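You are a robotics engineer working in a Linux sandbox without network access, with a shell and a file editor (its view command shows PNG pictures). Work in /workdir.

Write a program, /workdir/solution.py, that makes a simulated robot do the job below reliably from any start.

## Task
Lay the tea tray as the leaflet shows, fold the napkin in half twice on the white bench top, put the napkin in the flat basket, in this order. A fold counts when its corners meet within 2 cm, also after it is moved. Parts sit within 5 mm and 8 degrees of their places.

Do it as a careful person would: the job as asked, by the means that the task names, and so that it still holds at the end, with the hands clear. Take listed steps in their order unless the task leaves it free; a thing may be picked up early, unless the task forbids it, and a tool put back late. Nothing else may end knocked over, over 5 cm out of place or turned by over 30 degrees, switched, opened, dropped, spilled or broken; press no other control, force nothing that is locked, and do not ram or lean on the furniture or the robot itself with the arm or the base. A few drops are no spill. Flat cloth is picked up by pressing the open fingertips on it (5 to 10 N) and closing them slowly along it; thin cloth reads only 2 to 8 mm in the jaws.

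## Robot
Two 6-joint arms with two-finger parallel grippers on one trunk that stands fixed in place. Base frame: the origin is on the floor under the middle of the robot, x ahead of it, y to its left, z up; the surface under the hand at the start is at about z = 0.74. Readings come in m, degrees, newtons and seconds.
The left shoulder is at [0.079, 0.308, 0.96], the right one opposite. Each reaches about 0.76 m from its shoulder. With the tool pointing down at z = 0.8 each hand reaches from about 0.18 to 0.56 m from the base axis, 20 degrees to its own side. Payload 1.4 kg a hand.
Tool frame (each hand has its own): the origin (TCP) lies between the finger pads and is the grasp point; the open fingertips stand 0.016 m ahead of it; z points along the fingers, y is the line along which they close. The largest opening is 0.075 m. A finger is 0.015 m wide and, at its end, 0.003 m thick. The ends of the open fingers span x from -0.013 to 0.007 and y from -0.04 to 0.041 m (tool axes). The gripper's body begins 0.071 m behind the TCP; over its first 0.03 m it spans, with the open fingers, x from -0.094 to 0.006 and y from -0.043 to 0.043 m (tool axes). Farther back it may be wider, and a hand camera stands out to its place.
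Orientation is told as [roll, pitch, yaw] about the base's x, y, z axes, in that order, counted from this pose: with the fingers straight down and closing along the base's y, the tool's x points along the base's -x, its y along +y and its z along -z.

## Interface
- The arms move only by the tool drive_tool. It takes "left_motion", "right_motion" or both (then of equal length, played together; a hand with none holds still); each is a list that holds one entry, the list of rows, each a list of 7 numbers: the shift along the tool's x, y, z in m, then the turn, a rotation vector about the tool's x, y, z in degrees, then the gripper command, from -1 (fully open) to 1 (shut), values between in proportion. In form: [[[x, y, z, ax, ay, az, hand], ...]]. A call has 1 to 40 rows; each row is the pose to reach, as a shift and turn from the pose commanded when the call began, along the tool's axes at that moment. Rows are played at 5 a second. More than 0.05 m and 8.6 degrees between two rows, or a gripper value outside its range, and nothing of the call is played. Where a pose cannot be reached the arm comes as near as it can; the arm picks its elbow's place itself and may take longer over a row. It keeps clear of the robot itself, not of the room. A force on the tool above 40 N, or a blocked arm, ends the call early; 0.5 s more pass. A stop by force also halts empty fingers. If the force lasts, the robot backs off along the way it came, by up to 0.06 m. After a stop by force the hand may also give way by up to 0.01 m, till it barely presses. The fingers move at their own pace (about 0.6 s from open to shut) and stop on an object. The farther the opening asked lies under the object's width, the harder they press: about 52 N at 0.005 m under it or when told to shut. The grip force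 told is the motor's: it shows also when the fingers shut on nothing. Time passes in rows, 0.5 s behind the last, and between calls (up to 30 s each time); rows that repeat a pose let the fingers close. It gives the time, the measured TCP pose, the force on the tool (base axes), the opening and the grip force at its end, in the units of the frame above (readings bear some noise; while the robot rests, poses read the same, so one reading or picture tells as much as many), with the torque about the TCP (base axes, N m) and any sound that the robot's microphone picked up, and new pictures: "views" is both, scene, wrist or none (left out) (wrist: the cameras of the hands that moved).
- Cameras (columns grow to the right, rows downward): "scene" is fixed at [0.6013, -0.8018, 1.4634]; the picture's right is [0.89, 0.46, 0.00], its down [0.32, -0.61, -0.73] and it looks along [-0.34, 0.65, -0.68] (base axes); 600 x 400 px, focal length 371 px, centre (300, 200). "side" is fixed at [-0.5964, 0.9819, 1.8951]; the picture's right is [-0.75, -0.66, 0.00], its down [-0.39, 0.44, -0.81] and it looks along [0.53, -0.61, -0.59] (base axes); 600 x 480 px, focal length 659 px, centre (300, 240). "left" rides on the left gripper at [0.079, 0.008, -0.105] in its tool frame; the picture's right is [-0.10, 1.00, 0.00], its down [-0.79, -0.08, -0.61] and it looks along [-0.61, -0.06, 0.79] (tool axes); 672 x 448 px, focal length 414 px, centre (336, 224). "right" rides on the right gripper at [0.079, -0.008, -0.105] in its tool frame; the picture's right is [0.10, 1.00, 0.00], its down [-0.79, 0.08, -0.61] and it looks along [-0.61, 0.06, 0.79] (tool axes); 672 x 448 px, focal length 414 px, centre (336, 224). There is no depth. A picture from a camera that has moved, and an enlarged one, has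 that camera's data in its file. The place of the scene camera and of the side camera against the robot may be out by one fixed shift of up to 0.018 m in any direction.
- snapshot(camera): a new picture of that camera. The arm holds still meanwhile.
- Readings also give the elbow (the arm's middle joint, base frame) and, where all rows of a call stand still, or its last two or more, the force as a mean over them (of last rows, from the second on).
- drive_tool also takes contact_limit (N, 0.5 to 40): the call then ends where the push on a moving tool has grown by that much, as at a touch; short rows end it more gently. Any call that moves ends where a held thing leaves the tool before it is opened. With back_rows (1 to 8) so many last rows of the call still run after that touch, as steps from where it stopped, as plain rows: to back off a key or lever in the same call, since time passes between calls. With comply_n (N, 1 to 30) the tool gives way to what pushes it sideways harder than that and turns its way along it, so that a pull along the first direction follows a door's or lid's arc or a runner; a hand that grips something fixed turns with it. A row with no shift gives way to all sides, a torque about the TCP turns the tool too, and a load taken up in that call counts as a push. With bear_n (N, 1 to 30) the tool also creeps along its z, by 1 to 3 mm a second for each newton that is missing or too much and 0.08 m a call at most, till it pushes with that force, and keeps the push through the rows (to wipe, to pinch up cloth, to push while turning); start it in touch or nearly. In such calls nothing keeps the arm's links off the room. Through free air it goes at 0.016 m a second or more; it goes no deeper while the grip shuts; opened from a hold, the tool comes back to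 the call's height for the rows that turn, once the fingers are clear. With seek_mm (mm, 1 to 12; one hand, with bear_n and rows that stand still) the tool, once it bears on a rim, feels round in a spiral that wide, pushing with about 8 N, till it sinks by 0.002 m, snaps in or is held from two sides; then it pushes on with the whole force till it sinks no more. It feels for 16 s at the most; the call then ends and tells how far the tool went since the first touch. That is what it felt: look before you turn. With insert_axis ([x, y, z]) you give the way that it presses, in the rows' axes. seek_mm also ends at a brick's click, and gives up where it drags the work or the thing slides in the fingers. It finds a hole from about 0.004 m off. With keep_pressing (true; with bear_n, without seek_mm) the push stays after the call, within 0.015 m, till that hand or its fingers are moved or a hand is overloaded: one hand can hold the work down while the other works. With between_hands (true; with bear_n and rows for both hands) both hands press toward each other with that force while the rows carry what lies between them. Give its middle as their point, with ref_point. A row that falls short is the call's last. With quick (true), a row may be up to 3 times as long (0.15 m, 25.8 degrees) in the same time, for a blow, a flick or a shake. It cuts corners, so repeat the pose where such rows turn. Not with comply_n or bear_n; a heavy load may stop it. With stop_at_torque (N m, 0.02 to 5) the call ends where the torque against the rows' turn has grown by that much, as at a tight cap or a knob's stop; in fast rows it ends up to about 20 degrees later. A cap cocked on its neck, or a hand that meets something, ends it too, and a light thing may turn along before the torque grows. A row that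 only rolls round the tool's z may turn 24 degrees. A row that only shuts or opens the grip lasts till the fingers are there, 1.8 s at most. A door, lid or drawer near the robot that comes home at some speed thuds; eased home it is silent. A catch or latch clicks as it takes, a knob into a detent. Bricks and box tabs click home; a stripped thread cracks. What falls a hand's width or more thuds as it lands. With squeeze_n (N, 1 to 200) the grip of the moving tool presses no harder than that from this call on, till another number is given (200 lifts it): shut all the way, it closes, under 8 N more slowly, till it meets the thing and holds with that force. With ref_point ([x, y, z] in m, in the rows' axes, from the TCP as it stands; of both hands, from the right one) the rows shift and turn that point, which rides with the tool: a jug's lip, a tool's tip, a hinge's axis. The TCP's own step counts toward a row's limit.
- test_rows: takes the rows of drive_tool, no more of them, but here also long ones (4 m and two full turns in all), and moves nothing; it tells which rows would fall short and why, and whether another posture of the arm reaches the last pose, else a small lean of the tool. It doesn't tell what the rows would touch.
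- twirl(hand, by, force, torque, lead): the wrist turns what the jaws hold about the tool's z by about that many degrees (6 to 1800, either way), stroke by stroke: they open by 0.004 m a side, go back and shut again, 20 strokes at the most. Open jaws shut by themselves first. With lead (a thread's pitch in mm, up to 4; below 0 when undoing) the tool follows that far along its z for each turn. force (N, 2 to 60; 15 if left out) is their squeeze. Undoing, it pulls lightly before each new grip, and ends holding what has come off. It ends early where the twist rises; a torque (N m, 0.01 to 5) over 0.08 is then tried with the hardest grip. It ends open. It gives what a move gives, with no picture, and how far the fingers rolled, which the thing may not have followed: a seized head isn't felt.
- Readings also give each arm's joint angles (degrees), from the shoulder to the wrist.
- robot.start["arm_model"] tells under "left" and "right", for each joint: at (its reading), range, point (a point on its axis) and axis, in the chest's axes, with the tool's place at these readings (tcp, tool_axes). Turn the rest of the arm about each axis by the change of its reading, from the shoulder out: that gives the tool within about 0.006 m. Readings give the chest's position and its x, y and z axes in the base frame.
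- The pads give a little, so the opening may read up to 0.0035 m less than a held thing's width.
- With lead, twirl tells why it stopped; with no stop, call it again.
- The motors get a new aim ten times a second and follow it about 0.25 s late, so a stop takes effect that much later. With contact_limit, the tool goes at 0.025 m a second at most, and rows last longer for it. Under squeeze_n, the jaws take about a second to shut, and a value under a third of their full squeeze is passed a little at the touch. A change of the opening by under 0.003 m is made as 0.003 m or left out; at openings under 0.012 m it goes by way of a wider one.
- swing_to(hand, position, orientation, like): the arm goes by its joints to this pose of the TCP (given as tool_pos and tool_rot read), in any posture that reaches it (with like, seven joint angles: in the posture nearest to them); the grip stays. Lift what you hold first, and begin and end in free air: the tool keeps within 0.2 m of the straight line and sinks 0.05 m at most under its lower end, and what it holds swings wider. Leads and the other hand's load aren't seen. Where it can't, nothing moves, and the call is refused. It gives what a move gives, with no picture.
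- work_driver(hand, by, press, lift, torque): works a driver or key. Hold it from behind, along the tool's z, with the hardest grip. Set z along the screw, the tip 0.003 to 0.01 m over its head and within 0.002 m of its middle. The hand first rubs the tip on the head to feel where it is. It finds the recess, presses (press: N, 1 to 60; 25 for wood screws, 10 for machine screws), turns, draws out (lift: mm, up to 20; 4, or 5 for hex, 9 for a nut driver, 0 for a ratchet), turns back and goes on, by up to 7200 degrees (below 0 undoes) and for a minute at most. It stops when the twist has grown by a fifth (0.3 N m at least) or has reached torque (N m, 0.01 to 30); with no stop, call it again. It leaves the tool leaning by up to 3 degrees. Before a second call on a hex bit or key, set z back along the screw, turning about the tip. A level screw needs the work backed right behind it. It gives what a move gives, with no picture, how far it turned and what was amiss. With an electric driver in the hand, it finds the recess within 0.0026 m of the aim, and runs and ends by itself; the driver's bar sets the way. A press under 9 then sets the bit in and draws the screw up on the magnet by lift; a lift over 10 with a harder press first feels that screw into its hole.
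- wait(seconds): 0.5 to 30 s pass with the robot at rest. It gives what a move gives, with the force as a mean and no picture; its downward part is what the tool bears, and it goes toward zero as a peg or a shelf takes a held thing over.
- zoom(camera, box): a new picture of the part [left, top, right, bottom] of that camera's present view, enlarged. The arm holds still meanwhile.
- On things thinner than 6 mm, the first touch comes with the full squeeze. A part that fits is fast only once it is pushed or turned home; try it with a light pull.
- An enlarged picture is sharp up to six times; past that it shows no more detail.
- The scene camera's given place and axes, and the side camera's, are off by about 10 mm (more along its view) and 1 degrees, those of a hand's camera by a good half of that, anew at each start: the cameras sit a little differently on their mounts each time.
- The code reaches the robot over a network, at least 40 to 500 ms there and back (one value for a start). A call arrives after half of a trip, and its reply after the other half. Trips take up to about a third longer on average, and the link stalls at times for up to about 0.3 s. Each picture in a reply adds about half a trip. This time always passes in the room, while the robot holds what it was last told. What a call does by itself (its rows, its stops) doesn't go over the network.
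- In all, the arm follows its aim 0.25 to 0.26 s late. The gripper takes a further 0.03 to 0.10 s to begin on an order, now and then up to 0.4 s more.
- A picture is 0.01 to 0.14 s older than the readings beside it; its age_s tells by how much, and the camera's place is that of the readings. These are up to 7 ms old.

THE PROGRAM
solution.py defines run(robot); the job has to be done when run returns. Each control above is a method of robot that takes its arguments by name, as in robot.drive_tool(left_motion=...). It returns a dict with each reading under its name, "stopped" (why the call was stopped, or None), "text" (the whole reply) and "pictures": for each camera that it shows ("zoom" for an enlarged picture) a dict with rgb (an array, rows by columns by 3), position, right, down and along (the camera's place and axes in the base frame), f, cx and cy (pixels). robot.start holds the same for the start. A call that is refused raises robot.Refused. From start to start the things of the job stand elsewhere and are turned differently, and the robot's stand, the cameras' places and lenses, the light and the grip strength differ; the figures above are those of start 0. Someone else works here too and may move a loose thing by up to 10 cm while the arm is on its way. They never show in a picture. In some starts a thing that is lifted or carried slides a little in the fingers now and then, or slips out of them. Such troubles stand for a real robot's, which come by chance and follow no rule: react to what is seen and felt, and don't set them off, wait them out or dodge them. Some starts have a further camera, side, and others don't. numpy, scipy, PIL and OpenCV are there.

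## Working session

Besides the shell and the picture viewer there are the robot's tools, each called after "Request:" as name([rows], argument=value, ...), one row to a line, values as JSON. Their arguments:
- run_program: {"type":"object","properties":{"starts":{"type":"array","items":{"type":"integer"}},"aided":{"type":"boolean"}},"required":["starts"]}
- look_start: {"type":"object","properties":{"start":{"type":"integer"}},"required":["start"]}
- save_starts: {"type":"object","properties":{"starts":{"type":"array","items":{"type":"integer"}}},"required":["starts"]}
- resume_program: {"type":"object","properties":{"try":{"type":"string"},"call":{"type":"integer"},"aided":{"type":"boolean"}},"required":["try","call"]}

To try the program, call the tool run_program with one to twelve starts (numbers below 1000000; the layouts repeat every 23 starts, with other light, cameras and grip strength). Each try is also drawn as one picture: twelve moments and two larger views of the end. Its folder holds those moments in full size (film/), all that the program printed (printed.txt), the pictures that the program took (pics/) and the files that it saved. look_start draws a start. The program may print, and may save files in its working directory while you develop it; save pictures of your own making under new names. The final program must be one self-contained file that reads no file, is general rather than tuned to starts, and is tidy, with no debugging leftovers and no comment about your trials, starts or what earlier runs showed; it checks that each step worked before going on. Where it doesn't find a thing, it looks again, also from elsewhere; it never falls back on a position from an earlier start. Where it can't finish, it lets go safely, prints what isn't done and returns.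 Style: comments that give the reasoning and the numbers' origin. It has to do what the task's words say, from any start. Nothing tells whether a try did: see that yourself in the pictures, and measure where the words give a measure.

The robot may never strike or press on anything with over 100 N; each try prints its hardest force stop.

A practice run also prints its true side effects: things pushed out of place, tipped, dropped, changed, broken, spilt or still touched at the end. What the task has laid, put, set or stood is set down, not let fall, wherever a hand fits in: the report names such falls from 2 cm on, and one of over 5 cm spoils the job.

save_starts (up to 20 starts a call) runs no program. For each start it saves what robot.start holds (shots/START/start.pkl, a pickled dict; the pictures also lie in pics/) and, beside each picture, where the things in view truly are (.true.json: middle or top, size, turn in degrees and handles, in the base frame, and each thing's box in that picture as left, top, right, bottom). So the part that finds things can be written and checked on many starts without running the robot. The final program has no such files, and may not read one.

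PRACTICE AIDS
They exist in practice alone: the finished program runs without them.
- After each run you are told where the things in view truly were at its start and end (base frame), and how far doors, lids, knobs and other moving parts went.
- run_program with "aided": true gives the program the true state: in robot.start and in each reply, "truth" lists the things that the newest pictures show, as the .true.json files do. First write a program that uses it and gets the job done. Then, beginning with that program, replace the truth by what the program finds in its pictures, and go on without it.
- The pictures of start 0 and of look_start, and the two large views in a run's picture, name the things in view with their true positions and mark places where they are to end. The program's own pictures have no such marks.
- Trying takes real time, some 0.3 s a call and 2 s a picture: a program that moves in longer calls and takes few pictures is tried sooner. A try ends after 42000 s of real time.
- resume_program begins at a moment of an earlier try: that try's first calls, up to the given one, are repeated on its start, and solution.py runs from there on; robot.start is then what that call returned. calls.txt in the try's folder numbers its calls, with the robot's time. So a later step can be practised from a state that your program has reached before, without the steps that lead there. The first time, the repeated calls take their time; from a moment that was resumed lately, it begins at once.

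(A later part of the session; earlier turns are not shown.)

```bash
cd /workdir; ls; wc -l src/*.py
```

```text
build.sh
cal1.py
cal2.py
cal3.py
cal4.py
caldata.pkl
caldata2.pkl
chk.py
crop.py
dev_util.py
dr.sh
dry.py
exp
fake.py
fing.pkl
fing.py
fr.py
lay.py
leaf.pkl
lib.py
mk.sh
old
pics
rp.py
runs
seq.py
sh.py
shapes.pkl
shots
show.py
shp.py
shpfit.py
shut.py
solution.py
src
start0
stops.py
sub.py
sv.py
t1.py
t10.py
t100.py
t11.py
t12.py
t13.py
t14.py
t15.py
t16.py
t17.py
t18.py
t19.py
t2.py
t20.py
t21.py
t22.py
t23.py
t24.py
t25.py
t26.py
t27.py
t28.py
t29.py
t3.py
t30.py
t31.py
t32.py
t33.py
t34.py
t35.py
t36.py
t4.py
t40.py
t41.py
t42.py
t43.py
t44.py
t45.py
t46.py
t47.py
t48.py
t49.py
t5.py
t50.py
t51.py
t52.py
t53.py
t54.py
t55.py
t56.py
t57.py
t58.py
t59.py
t6.py
t60.py
t61.py
t62.py
t63.py
t64.py
t65.py
t66.py
t67.py
t68.py
t69.py
t7.py
t70.py
t71.py
t72.py
t73.py
t74.py
t75.py
t76.py
t77.py
t8.py
t80.py
t81.py
t82.py
t83.py
t84.py
t85.py
t86.py
t9.py
t90.py
t91.py
t92.py
t93.py
t94.py
t95.py
t96.py
t97.py
t98.py
t99.py
tr.sh
v
vw.py
    78 src/10_geometry.py
   148 src/20_arm.py
   107 src/25_body.py
   133 src/30_view.py
   244 src/35_calibrate.py
    98 src/40_shapes.py
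   227 src/45_parts.py
    40 src/47_leaflet.py
   213 src/50_room.py
   160 src/60_survey.py
   452 src/70_tray.py
   168 src/80_napkin.py
   271 src/82_pinch.py
   332 src/85_folds.py
    48 src/90_run.py
  2719 total
```

```bash
cd /workdir; cat src/82_pinch.py
```

```text
# ---------------------------------------------------------------- hands at the cloth

class Pinch(namedtuple('Pinch', 'arm tips way lean tilt spin')):
    """A hand at the cloth, known by the middle of its fingertips.

    From straight down the fingers lean toward the compass direction `way` and tilt to the left of it.
    With a spin of 90 degrees about themselves, either way round, they close along `way`.
    """

    @property
    def axes(self):
        return about_z(self.way) @ turn([0, -self.lean, 0]) @ turn([self.tilt, 0, 0]) @ FINGERS_DOWN @ about_z(self.spin)

    def shifted(self, by):
        return self._replace(tips=self.tips + by)

    def backed(self, by):
        return self.shifted(-by * self.axes[:, 2])

    def opened(self, gap):
        """Where the hand is once it has opened this far with its lower finger staying put."""
        across_jaws = self.axes[:, 1]
        return self.shifted(gap / 2 * np.sign(across_jaws[2]) * across_jaws)

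    def toward(self, other, share):
        return Pinch(self.arm, *(a + share * (b - a) for a, b in zip(self[1:], other[1:])))

    def posture(self, seed=None):
        return self.arm.solve(self.tips - FINGERTIP * self.axes[:, 2], self.axes, seed)

    def reached(self, seed):
        """The posture, with the fingers leaning outward by as much as a bent elbow demands."""
        level = flat(self.arm.bearing(self.tips)[0] - np.pi / 2)
        for lean in rad(np.arange(0, 25, 2)):
            axes = turn(lean * level) @ self.axes
            q = self.arm.solve(self.tips - FINGERTIP * axes[:, 2], axes, seed)
            if q is not None and q[2] > TIGHT_ELBOW:
                return q
        q = self.posture(seed)
        if q is None:
            raise Trouble(f'the {self.arm.side} arm does not reach that far')
        return q


# A pinch that the cloth calls for; the changes of its way, lean, tilt and spin (degrees) that the cloth
# puts up with; the opening; and a function that gives the other pinches that go with it.
Station = namedtuple('Station', 'pinch leeway gap company', defaults=(((), (), (), ()), 0.0, lambda pinch: []))
Plan = namedtuple('Plan', 'cost stages')
NO_PLAN = Plan(np.inf, None)
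TIGHT_ELBOW = rad(31)


def strain(value, easy, limit):
    """A cost that grows from 0, where a value is easy, to 3 at its limit, and has no end beyond that."""
    share = (value - easy) / (limit - easy)
    return np.inf if share > 1 else 3 * max(0.0, share) ** 2


class Planner:
    """Picks, within the stations' leeway, pinches that the arms reach with ease and that keep them clear."""

    def __init__(self, room):
        self.room = room
        self.gauges = {arm: room.gauge(arm, alone=True, touching=True) for arm in room.body.arms}

    def fit(self, station, change):
        """The station's pinch with a change, what it costs the arm, and the balls that fill the arm."""
        pinch = Pinch(*station.pinch[:2], *(np.array(station.pinch[2:]) + rad(change)))
        cost, balls = 0.0, []
        for one in [pinch] + station.company(pinch):
            q = one.posture()
            if q is None or q[2] < TIGHT_ELBOW:
                return pinch, np.inf, None
            play = np.minimum(q - one.arm.low, one.arm.high - q).min()
            cost = max(cost, strain(q[2], EASY_ELBOW + 0.1, TIGHT_ELBOW) + strain(play, rad(12), rad(1))
                       + strain(self.gauges[one.arm](q, station.gap), 0.02, 0.002))
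            balls.append(arm_balls(one.arm, q, station.gap))
        return pinch, cost, [np.concatenate(column) for column in zip(*balls)]

    def choose(self, stage, changes_before, limit):
        """The cheapest pinches for one stage: (cost, pinches, their changes). Ten degrees of change cost 1."""
        offers = [[((abs(change).sum() + abs(change - before).sum() / 2) / 10, change, cache(partial(self.fit, station, change)))
                   for change in np.array(list(product(*((0, *more) for more in station.leeway))))]
                  for station, before in zip(stage, changes_before)]
        best = limit, None, None
        for offer in sorted(product(*offers), key=lambda offer: sum(cost for cost, _, _ in offer)):
            costs, changes, fits = zip(*offer)
            if sum(costs) >= best[0]:
                break
            pinches, strains, balls = zip(*(fit() for fit in fits))
            cost = sum(costs) + sum(strains)
            if cost < best[0] and len(balls) == 2:
                (one, radii), (other, other_radii) = balls
                cost += strain((cdist(one, other) - radii[:, None] - other_radii).min(), 0.018, 0.004)
            if cost < best[0]:
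                best = cost, list(pinches), changes
        return best

    def arrange(self, stages, limit=np.inf):
        """A plan, cheaper than `limit`, for stages that each hold a station for one hand or for both."""
        total, chosen, changes = 0.0, [], {}
        for stage in stages:
            arms = [station.pinch.arm for station in stage]
            cost, pinches, new = self.choose(stage, [changes.get(arm, 0) for arm in arms], limit - total)
            if not pinches:
                return NO_PLAN
            total, chosen = total + cost, chosen + [pinches]
            changes.update(zip(arms, new))
        return Plan(total, chosen)


def move(room, stages, step=0.012, rows=None, **options):
    """Move the hands together through stages, each a pinch for every hand, by `step` a row or in so many rows a stage."""
    tracks = {pinch.arm: [pinch.arm.goal] for pinch in stages[0]}
    for before, after in zip([[arm.pinch for arm in tracks]] + stages, stages):
        count = rows or 1 + int(max(max(np.linalg.norm(b.tips - a.tips) / step, np.linalg.norm(turn_of(b.axes @ a.axes.T)) / rad(6))
                                    for a, b in zip(before, after)))
        for (a, b), row in product(zip(before, after), range(count)):
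            tracks[a.arm].append(a.toward(b, (row + 1) / count).reached(tracks[a.arm][-1]))
    if not room.body.play({arm: track[1:] for arm, track in tracks.items()}, cloth=True, **options):
        raise Trouble('a hand was stopped at the napkin')
    for pinch in stages[-1]:
        pinch.arm.pinch = pinch


def raised(pinches, by):
    return [pinch.shifted(by * UP) for pinch in pinches]


def hover(room, pinch, gap):
    """Take the open hand to a pinch by a clear way."""
    goal = pinch.posture()
    if goal is None or not room.go(pinch.arm, goal, gap):
        raise Trouble(f'no clear way for the {pinch.arm.side} hand to the napkin')
    pinch.arm.pinch = pinch


def feel_bench(arm, height):
    """The middle of the fingertips is known to be this far above the bench: take the arm's error in height out."""
    arm.shift = arm.shift - (arm.tips()[2] - BENCH - height) * UP


def change_jaws(room, pinches, gap):
    """Go to these pinches while the opening changes in step, by 8 mm a row."""
    count = 2 + int(abs(gap - pinches[0].arm.jaws) / 0.008)
    move(room, [pinches], rows=count, gaps={pinch.arm: np.linspace(pinch.arm.jaws, gap, count + 1)[1:] for pinch in pinches})


def shut(room, pinches, pushes=None):
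    """Shut the jaws slowly, which a low squeeze does, and then hard."""
    for _ in range(4):
        move(room, [pinches], rows=1, gaps={pinch.arm: 0.0 for pinch in pinches}, pushes=pushes, squeeze_n=30)
        trace('slow', *[round(pinch.arm.gap * 1e3, 1) for pinch in pinches])
        if all(pinch.arm.gap < 0.006 for pinch in pinches):
            break
    move(room, [pinches], rows=3, pushes=pushes, squeeze_n=200)


def check_cloth(pinches, least=0.0007):
    """The jaws read 1.1 mm on one ply and 1.6 to 2.2 mm on two."""
    for pinch in pinches:
        if pinch.arm.gap < least:
            raise Trouble(f'the {pinch.arm.side} hand has not got hold of the napkin')


def let_go(room, pinches, gap=0.016):
    """Open just enough, and draw the fingers out along themselves."""
    wide = [pinch.opened(gap) for pinch in pinches]
    change_jaws(room, wide, gap)
    move(room, [[pinch.backed(0.05) for pinch in wide]], 0.008)


def press(room, pinches, force):
    """Press the fingertips on the cloth, a millimetre thick, till the force reads right; gives the pushes for that."""
    pushes = {pinch.arm: 0.0 for pinch in pinches}
    for _ in range(4):
        more = {arm: np.clip(push + force - arm.force[2], 0, 20) for arm, push in pushes.items()}
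        for pinch in pinches:
            feel_bench(pinch.arm, 0.001)
            pinch.arm.goal, pinch.arm.pinch = pinch.posture(pinch.arm.goal), pinch
        move(room, [pinches], rows=5, pushes={arm: np.interp(range(1, 6), [0, 3], [pushes[arm], more[arm]]) for arm in more})
        pushes = more
        if all(abs(arm.force[2] - force) < 1.5 for arm in pushes):
            break
    for arm in pushes:
        feel_bench(arm, 0.001)
    return pushes


def tie_hands(room):
    """Both hands are over the napkin: shift the left arm's frame till both see it alike; gives how far off it lies.

    Tied by the tray alone, the frames are up to 12 mm apart here, which is too much for cloth held in both hands.
    """
    left, right = (check_unmoved(room, arm) for arm in room.body.arms)
    room.body.left.shift = room.body.left.shift + right - left
    note_move(room, room.tray, room.tray.place + right - left, room.tray.yaw)
    return right


def pinch_up(room, pinches, gap):
    """Press open fingertips on flat cloth and close them along it, which raises a ridge between them; gives the pinches."""
    for pinch in raised(pinches, 0.05):
        hover(room, pinch, gap)
    off = tie_hands(room)
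    pinches = [pinch.shifted(off) for pinch in pinches]
    move(room, [raised(pinches, 0.012)])
    room.body.settle([pinch.arm for pinch in pinches], 0.001, 3)
    move(room, [raised(pinches, -0.004)], 0.004)
    pushes = press(room, pinches, 11)
    shut(room, pinches, pushes)
    try:
        check_cloth(pinches)
    except Trouble:
        # Opening under pressure smooths a ridge out again.
        move(room, [pinches], rows=6, gaps={arm: np.linspace(0.01, gap, 6) for arm in pushes}, pushes=pushes)
        raise
    finally:
        move(room, [pinches], rows=3, pushes={arm: np.linspace(push, 0, 4)[1:] for arm, push in pushes.items()})
    for pinch in pinches:
        feel_bench(pinch.arm, 0.001)
    return pinches


def astride(pinch, gap):
    """The open hand that shuts to this pinch with its lower fingertip keeping its height."""
    return pinch.shifted(gap / 2 * abs(pinch.axes[2, 1]) * UP)


def crease_company(gap, pinch):
    beside = astride(pinch, gap).shifted(-0.02 * flat(pinch.way))
    return [astride(pinch, gap), beside, beside.shifted(0.04 * UP)]


def take_crease(room, pinch, gap, run_up):
    """Grip a crease without pressing on it, which would shift the layers: the lower finger skims the bench.

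    With `run_up` the hand advances as it shuts, so that the upper finger comes nearly straight down
    and does not drag the top layer of a crease that stands high.
    """
    over, beside, above = crease_company(gap, pinch)
    hover(room, above, gap)
    check_unmoved(room, pinch.arm)
    move(room, [raised([beside], 0.008)])
    room.body.settle([pinch.arm], 0.001, 3)
    move(room, [raised([beside], -0.007)] * 2, 0.004)
    feel_bench(pinch.arm, over.tips[2] - pinch.tips[2])
    way_in = [raised([beside], 0.005), raised([beside], 0.002)] if run_up else [*(raised([one], 0.022) for one in (beside, over)), [over]]
    move(room, way_in, 0.008)
    room.body.settle([pinch.arm], 0.001, 3)
    change_jaws(room, [pinch], 0.012)
    shut(room, [pinch])
    check_cloth([pinch])


def deeper(pinch, attempt):
    """Each new attempt at a crease bites 3 mm deeper."""
    return pinch.shifted(0.003 * attempt * flat(pinch.way))


def set_cloth_down(room):
    """After trouble: lower the shut hands together till one is 35 mm over the bench, clear of any rim, and open them."""
    arms = [arm for arm in room.body.arms if arm.jaws == 0 and not arm.load]
    for arm in arms:
        room.body.renew_aim(arm)
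    drop = min((arm.tips()[2] - BENCH - 0.035 for arm in arms), default=0.0)
    tracks = {arm: straight(arm, arm.goal, arm.pose(arm.goal)[0] - drop * UP, arm.pose(arm.goal)[1]) for arm in arms}
    if drop > 0 and all(tracks.values()):
        room.body.play(tracks, cloth=True, contact_limit=20)
    if arms:
        room.body.play({arm: [arm.goal] * 3 for arm in arms}, {arm: 0.03 for arm in arms})
```

```bash
cd /workdir; cat src/85_folds.py
```

```text
# ---------------------------------------------------------------- folding the napkin
#
# The napkin is 304 mm square and limp. A flap that is turned over springs back and drags its layers apart,
# so both folds are draped: the cloth is lifted till it hangs and is then laid down in the wanted shape.
# The tables give fingertip places in mm in a Sheet, and way, lean, tilt and spin in degrees.

def crowding(room, us, vs, sheet):
    """What it costs that a rectangle of the bench is near other things; as a last resort the cloth may brush a rim."""
    points = sheet.at(*np.moveaxis(grid_over(*np.transpose([us, vs]), 10).reshape(-1, 2, 1), 1, 0))
    gaps = [(abs(thing.local(points)[:, :2]) - half).max(axis=1) for thing, half in ((room.tray, TRAY_HALF), (room.basket, BASKET_HALF))]
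    gaps += [np.linalg.norm((points - part.place)[:, :2], axis=1) - part.kind.shape.radius for part in room.parts]
    gap = np.min(gaps + [room.leaflet.distance(points)])
    return strain(max(gap, 0.008), 0.035, 0.008) + 1000 * max(0, 0.008 - gap) if gap > -0.01 else np.inf


def best_sheet(ys, price, planners):
    """The sheet that is cheapest with its price and its plans, each made by planner(sheet, limit).

    Every second place and turn is tried first, and then those round the best, or all if none will do.
    """
    xs, ways = np.arange(0.26, 0.43, 0.02), rad(np.arange(0, 41, 8))
    best, best_index, least = None, None, np.inf
    for index in sorted(map(np.array, product(*(range(len(values)) for values in (xs, ys, ways)))), key=lambda index: (index % 2 == 0).any()):
        if best and (index % 2 == 0).any() and abs(index - best_index).max() > 1:
            continue
        sheet = min((Sheet(np.array([xs[index[0]], ys[index[1]] + nudge, BENCH]), ways[index[2]]) for nudge in (0, -0.007, 0.007)), key=price)
        cost = price(sheet)
        for planner in planners:
            cost += planner(sheet, least - cost).cost if cost < least else 0
        if cost < least:
            best, best_index, least = sheet, index, cost
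    if not best:
        raise Trouble('there is no room on the bench to fold the napkin in')
    trace('SHEET', best.origin, round(np.degrees(best.way)), round(least, 1))
    return best


# First fold: both hands pinch the centre line, so that the halves hang down equally, and draw it toward the
# robot till the napkin lies behind it as a strip. Rows: v from the strip's crease, z, lean.
# The hems, 140 mm below the pinch, first graze the bench and so come to trail; a slack lay would tuck them under.
FIRST_LAY = [(223, 175, 0), (223, 145, 0), (213, 127, 0), (148, 120, 0), (108, 95, 15), (73, 60, 35), (40, 28, 38), (18, 6, 38)]
# With 55 mm between the fingertips the ridge is high enough to be held.
RIDGE_GAP = 0.055


def first_stations(arm, line, half, strip, tilt, spin):
    def station(sheet, u, v, z, lean, leans, *more):
        return Station(sheet.pinch(arm, u - arm.sign * half, v, z, 0, lean, -tilt * np.sign(spin), spin), ((), leans, (), ()), *more)
    in_air = (12, -12, 24, -24, 34)
    return ([station(line, 0, 0, 0, -0.3, (), RIDGE_GAP, lambda pinch: raised([pinch], 0.05)), station(line, 0, 0, 175, 0, in_air)]
            + [station(strip, 152, v, z, lean, in_air if z > 90 else (-12,)) for v, z, lean in FIRST_LAY[:-1]]
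            + [station(strip, 152, *FIRST_LAY[-1], (-12,), 0.016, lambda pinch: [pinch.backed(0.05)])])


def plan_first_fold(planner, line, half, strip, limit=np.inf):
    """Each hand keeps one tilt throughout, since a change would twist the crease; it has its camera outside if it can."""
    hands, extra = [], 0.0
    for arm in planner.gauges:
        best, least, price = None, limit - extra, 0.0
        for tilt, side in sorted(product((0, 8, 16, 24, 32), (1, -1)), key=lambda style: style[0] - 10 * style[1]):
            stations, cost = first_stations(arm, line, half, strip, tilt, 90 * side * arm.sign), tilt / 8 + 1 - side
            total = cost + planner.arrange([[station] for station in stations], least - cost).cost
            if total < least:
                best, least, price = stations, total, cost
        if not best:
            return NO_PLAN
        hands, extra = hands + [best], extra + price
    plan = planner.arrange(list(zip(*hands)), limit - extra)
    return plan._replace(cost=plan.cost + extra)


def strip_spot(planner, line, half):
    """Where the strip is best laid: in easy reach for both folds."""
    return best_sheet(line.origin[1] + np.arange(-0.06, 0.22, 0.02), partial(crowding, planner.room, (0, 305), (0, 235)),
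                      [partial(plan_near_pick, planner), partial(plan_first_fold, planner, line, half)])


def first_fold(room, attempt):
    """Fold the flat napkin to a strip with its crease toward the robot."""
    cloth, square, planner = room.cloth, room.cloth.squared(0.0), Planner(room)
    left, right = cloth.middle_of_side(-square.u), cloth.middle_of_side(square.u)
    # The pinches sit 26 mm inside the side hems, and a new attempt tries 4 mm farther in; much more, and the ends flare.
    line, half = Sheet((left + right) / 2, heading(right - left) + np.pi / 2), apart(left, right) * 500 - 26 - 4 * attempt
    probe('flat', line, half)
    strip = strip_spot(planner, line, half)
    stages = plan_first_fold(planner, line, half, strip).stages
    for arm in room.body.arms:
        room.park(arm)
    pinches = pinch_up(room, stages[0], RIDGE_GAP)
    probe('pinched', line)
    move(room, [raised(pinches, 0.012)], 0.004)
    move(room, stages[1:4], 0.014)
    move(room, stages[3:4], rows=6)
    check_cloth(stages[3])
    room.napkin = strip.moved(152, 74)
    move(room, stages[4:-1])
    move(room, stages[-1:], 0.008)
    probe('laid', strip)
    let_go(room, stages[-1])


# Second fold, taking up: the right hand grips the crease at the strip's left end and lifts it, turning so
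# that the end of the strip stands on edge like a fin. The left hand can then grip the fin's free corner,
# both its layers, by their faces.
CREASE_GAP, FIN_GAP = 0.04, 0.064
FIN_LIFT = [(28, 20, 45, 10, 35, -8, -65), (50, 43, 80, 25, 45, -5, -35), (68, 58, 96, 45, 45, 0, 0)]
# Where the fin's free corner hangs, and where the corner is to be in the left hand (tool axes, from the fingertips).
FIN_CORNER, BITE = (6, 157, 32), np.array([-0.031, 0.0, -0.012])
# Each hand's row while the strip hangs from both: v, z over the table's, way, lean, tilt, spin; and its leeway.
HANGING = {'left': ((130, 0, -90, 25, 0, -100), ((), (-10, 10, 20, 30), (12, 24), (-15,))),
           'right': ((18, -8, 5, 55, 0, 0), ((15, -15), (-10, 10), (), ()))}
HANG_HEIGHT = 305
# Price, leeway of the grip on the crease, leeway of the grip on the corner.
PICK_LEEWAYS = [(0, ((10, -10, -20), (8, -6), (), ()), ((20,), (10, -10), (), ())),
                (5, ((10, 20), (8,), (10, 20, 30), ()), ((20, -20, 40), (10, -10, -20), (), ()))]


def hanging(room, sheet, u, z, twist=0):
    """Stations that hold the strip's end level. `twist` turns the right hand toward the way that the strip is drawn."""
    stations = []
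    for arm in room.body.arms:
        (v, higher, way, lean, tilt, spin), leeway = HANGING[arm.side]
        stations.append(Station(sheet.pinch(arm, u, v, z + higher, way, lean, tilt, spin + twist * (arm.sign < 0)), leeway))
    return stations


def fin_company(pinch):
    """The two pinches from which the left hand looks at the corner, and the one from which it goes in."""
    return [pinch.backed(0.085).shifted(side * pinch.axes[:, 1]) for side in (-0.03, 0.03)] + [pinch.backed(0.04)]


def plan_pick(planner, strip, limit=np.inf):
    """The two grips are delicate, so they get their wider leeway only where the tea set leaves no other choice."""
    left, right = planner.gauges
    lifts = [Station(strip.pinch(right, *row), ((-15,), (10,), (), ())) for row in FIN_LIFT]
    corner = strip.pinch(left, *FIN_CORNER, -90, 35, 0, -130)
    rise = [Station(strip.pinch(left, 34, 136, 72, -90, 30, 0, -120), ((), (10, 20), (12, 24), ())),
            Station(strip.pinch(right, 45, 25, 110, 25, 50, 0, 0), ((-15,), (-10,), (), ()))]
    for price, crease_leeway, corner_leeway in PICK_LEEWAYS:
        crease = Station(strip.pinch(right, 19, 14, 1, 0, 20, -10, -90), crease_leeway, CREASE_GAP, partial(crease_company, CREASE_GAP))
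        grip = Station(corner.shifted(-corner.axes @ BITE), corner_leeway, FIN_GAP, fin_company)
        plan = planner.arrange([[crease], [lifts[0]], [lifts[1]], [grip, lifts[2]], rise, hanging(planner.room, strip, 40, 200),
                                hanging(planner.room, strip, 20, HANG_HEIGHT)], limit - price)
        if plan.stages:
            return plan._replace(cost=plan.cost + price)
    return NO_PLAN


def plan_near_pick(planner, strip, limit):
    """The cloth may come to lie 15 mm nearer to the trunk than it was meant to."""
    return plan_pick(planner, strip.moved(0, -15), limit)


def take_corner(room, strip, grip, fin):
    """Grip the fin's free corner with the left hand, which first looks at it from two sides."""
    views, looks = [], fin_company(grip)[:2]
    hover(room, looks[0], FIN_GAP)
    for look in looks:
        move(room, [[look]])
        room.body.settle([grip.arm], 0.002, 1)
        views.append(room.body.look(grip.arm))
    expected = strip.at(*FIN_CORNER)
    corner = raised_corner(room, views, expected, expected - fin.tips)
    corner = probe('corner', strip, corner, 2)
    if np.linalg.norm(corner - expected) > 0.045:
        raise Trouble('the end of the strip has not come up')
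    grip = grip.shifted(corner - grip.tips - grip.axes @ BITE)
    move(room, [[grip.backed(0.04)], [grip]], 0.008)
    room.body.settle([grip.arm], 0.0015, 2)
    change_jaws(room, [grip], 0.012)
    shut(room, [grip])
    try:
        check_cloth([grip], 0.0014)
    except Trouble:
        change_jaws(room, [grip], FIN_GAP)
        move(room, [[grip.backed(0.085)]], 0.008)
        raise


def take_end(room, strip, attempt):
    """Take the strip by its left end with both hands and lift it till it hangs free."""
    left, right = room.body.arms
    stages = plan_pick(Planner(room), strip).stages
    if not stages:
        raise Trouble('the hands do not reach the end of the strip')
    room.park(left)
    take_crease(room, deeper(stages[0][0], attempt), CREASE_GAP, run_up=attempt % 2)
    grip, fin = stages[3]
    move(room, stages[1:3] + [[fin]])
    room.body.settle([right], 0.002, 2)
    probe('fin', strip)
    try:
        take_corner(room, strip, grip, fin)
    except Trouble:
        # The end goes back the way it came, so that the strip lies flat for another attempt.
        room.park(left)
        move(room, [stages[2], stages[1], raised(stages[0], 0.006)], 0.008)
        let_go(room, [right.pinch])
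        raise
    move(room, stages[4:], 0.014)
    check_cloth(stages[-1])
    probe('hang', strip)


# Second fold, laying: rows (u, z, twist) in a Sheet that has the strip's free end at u = 0. The end grazes the
# bench, is dragged a little so that it lies straight, and half of the strip is paid out behind it.
SECOND_LAY = [(-60, HANG_HEIGHT, 0), (-50, 280, 12), (-25, 262, 24), (43, 240, 40), (97, 198, 40), (130, 162, 36), (146, 144, 32)]
# Then the held end goes back over the laid half, the jaws turning to lie flat: the left hand's row, the right one's.
FOLD_BACK = [((111, 130, 130, -86, 32, 0, -97), (114, 17, 127, 0, 55, 0, 0)),
             ((69, 130, 92, -82, 42, 0, -94), (76, 17, 93, 0, 52, 0, -38)),
             ((37, 130, 51, -77, 50, 0, -91), (45, 17, 56, 0, 48, 0, -68)),
             ((16, 130, 20, -75, 55, 0, -90), (24, 17, 28, 0, 45, 0, -85))]
BACK_LEEWAY = ((15, -15), (10, -10), (12, 24), ()), ((15,), (-10, -20), (), (20,))
LOWER_CORNER = (-3, 146)


def plan_lay(planner, spot, limit=np.inf):
    stages = [hanging(planner.room, spot, *row) for row in SECOND_LAY]
    stages += [[Station(spot.pinch(arm, *row), leeway) for arm, row, leeway in zip(planner.gauges, rows, BACK_LEEWAY)]
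               for rows in FOLD_BACK]
    stages[-1][0] = stages[-1][0]._replace(gap=0.016, company=lambda pinch: [pinch.shifted(-0.012 * UP), pinch.backed(0.05)])
    stages[-1][1] = stages[-1][1]._replace(gap=0.02, company=lambda pinch: [pinch.shifted(-0.035 * spot.v)])
    return planner.arrange(stages, limit)


def lay_spot(room):
    """Where the second fold is best made: in easy reach, and so that the packet can be drawn into the basket."""
    planner = Planner(room)
    return best_sheet(room.basket.place[1] + np.arange(0.22, 0.46, 0.02),
                      lambda sheet: crowding(room, (-50, 185), (-15, 170), sheet) + detour(room, sheet),
                      [partial(plan, planner) for plan in (plan_stow, plan_near_pick, plan_lay)])


def second_fold(room, attempt):
    """Fold the strip to a packet that has its crease on the right, toward the basket."""
    left, right = room.body.arms
    was_moved(room, room.basket)
    strip, spot = room.cloth.near_left(room.napkin.way), lay_spot(room)
    probe('strip', strip)
    stages = plan_lay(Planner(room), spot).stages
    take_end(room, strip, attempt)
    room.napkin = spot.moved(76, 64)
    move(room, stages[:1], 0.012)
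    move(room, stages[:1], rows=5)
    probe('over', spot)
    move(room, stages[1:4])
    probe('drawn', spot)
    move(room, stages[4:7])
    probe('apex', spot)
    # Halfway back the left hand's camera sees the lower corner, and the rest of the way is aimed at that.
    move(room, stages[7:9], 0.01)
    lower = expected = spot.at(*LOWER_CORNER)
    for _ in range(3):
        lower, sure = flat_corner(room, room.body.look(left), lower, spot.v - spot.u)
        if sure:
            break
        move(room, [[pinch.shifted(lower - expected) for pinch in stages[8]]], 0.008)
    # The corner that shows is that of the outer of two layers; the aim is halfway between theirs.
    lower = lower + 0.0035 * spot.u
    lower = probe('lower', spot, lower, 0)
    lower = lower - 0.003 * spot.v
    move(room, [[pinch.shifted(lower - expected) for pinch in stage] for stage in stages[8:] + stages[-1:]], 0.008)
    probe('down', spot)
    change_jaws(room, [right.pinch.opened(0.016)], 0.02)
    move(room, [[right.pinch.shifted(0.006 * UP - 0.035 * spot.v)]], 0.008)
    last = left.pinch._replace(tips=at_height(lower - left.pinch.axes @ BITE, BENCH + 0.009))
    move(room, [[last]] * 2, 0.006)
    probe('low', spot)
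    let_go(room, [last])
    move(room, [raised([left.pinch], 0.03)])


# ---------------------------------------------------------------- into the basket
#
# Hung from one pinch the packet would fall open. So it is drawn along the bench by its crease, which keeps
# the layers trailing in line, and over the basket's rim.

# The grip is near the closed corner, where it drags no layer over another: mm in from the crease and from the near side.
PACKET_GAP, BITE_DEPTH, BITE_ALONG = 0.064, 15, 40
# Held off its middle, the packet trails square to the basket when it is drawn this many degrees aslant.
SLANT = 26
# Rows (v, z, lean) in the lane.
INTO_BASKET = [(199, 50, 40), (144, 52, 40), (64, 48, 35), (14, 36, 28), (0, 10, 25)]


def basket_sheet(room):
    """The frame in the basket's middle whose v leads out over its left side."""
    return Sheet(room.basket.place, np.pi / 2 + wrapped(4 * room.basket.yaw) / 4)


def lane(room):
    """The frame where the pinch is to end for the packet to lie in the basket's middle; v leads back along its way."""
    square = basket_sheet(room)
    return Sheet(square.at(BITE_ALONG - 83, BITE_DEPTH - 79), square.way - rad(SLANT))


def detour(room, packet):
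    """What it costs that the packet has too short a run to swing into the lane."""
    aside, run, _ = lane(room).local(packet.at(152 - BITE_DEPTH, BITE_ALONG))
    return max(0, abs(aside) - 0.6 * (run - INTO_BASKET[0][0])) / 20


def plan_stow(planner, packet, limit=np.inf, crease=152):
    right, way_in, leeway = planner.room.body.right, lane(planner.room), ((), (-10, 10), (10, 20, -10, -20), ())
    grip = packet.pinch(right, crease - BITE_DEPTH, BITE_ALONG, 1, 90, 35, 0, 90)
    stations = [Station(grip, ((), (), (10, -10, -20), ()), PACKET_GAP, partial(crease_company, PACKET_GAP)),
                Station(packet.pinch(right, crease - BITE_DEPTH + 8, BITE_ALONG, 22, 90, 35, 0, 90), leeway)]
    stations += [Station(way_in.pinch(right, 0, v, z, SLANT, lean, 0, 90), leeway) for v, z, lean in INTO_BASKET]
    return planner.arrange([[station] for station in stations], limit)


def stow(room, attempt):
    """Draw the packet into the basket."""
    was_moved(room, room.basket)
    packet = room.cloth.near_left(room.napkin.way)
    crease = packet.local(room.cloth.hem(packet.at(100, BITE_ALONG), packet.u))[0]
    probe('packet', packet, crease)
    stages = plan_stow(Planner(room), packet, crease=crease).stages
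    if not stages:
        raise Trouble('the right hand does not reach the crease of the napkin')
    room.park(room.body.left)
    take_crease(room, deeper(stages[0][0], attempt), PACKET_GAP, run_up=True)
    probe('gripped', packet)
    move(room, stages[1:2], 0.008)
    move(room, stages[2:3], 0.01)
    check_cloth(stages[2])
    room.napkin = Sheet(room.basket.place, basket_sheet(room).way - np.pi / 2)
    probe('entry', basket_sheet(room))
    move(room, stages[3:-1])
    move(room, stages[-1:], 0.008)
    probe('in', basket_sheet(room))
    let_go(room, stages[-1], 0.04)
```

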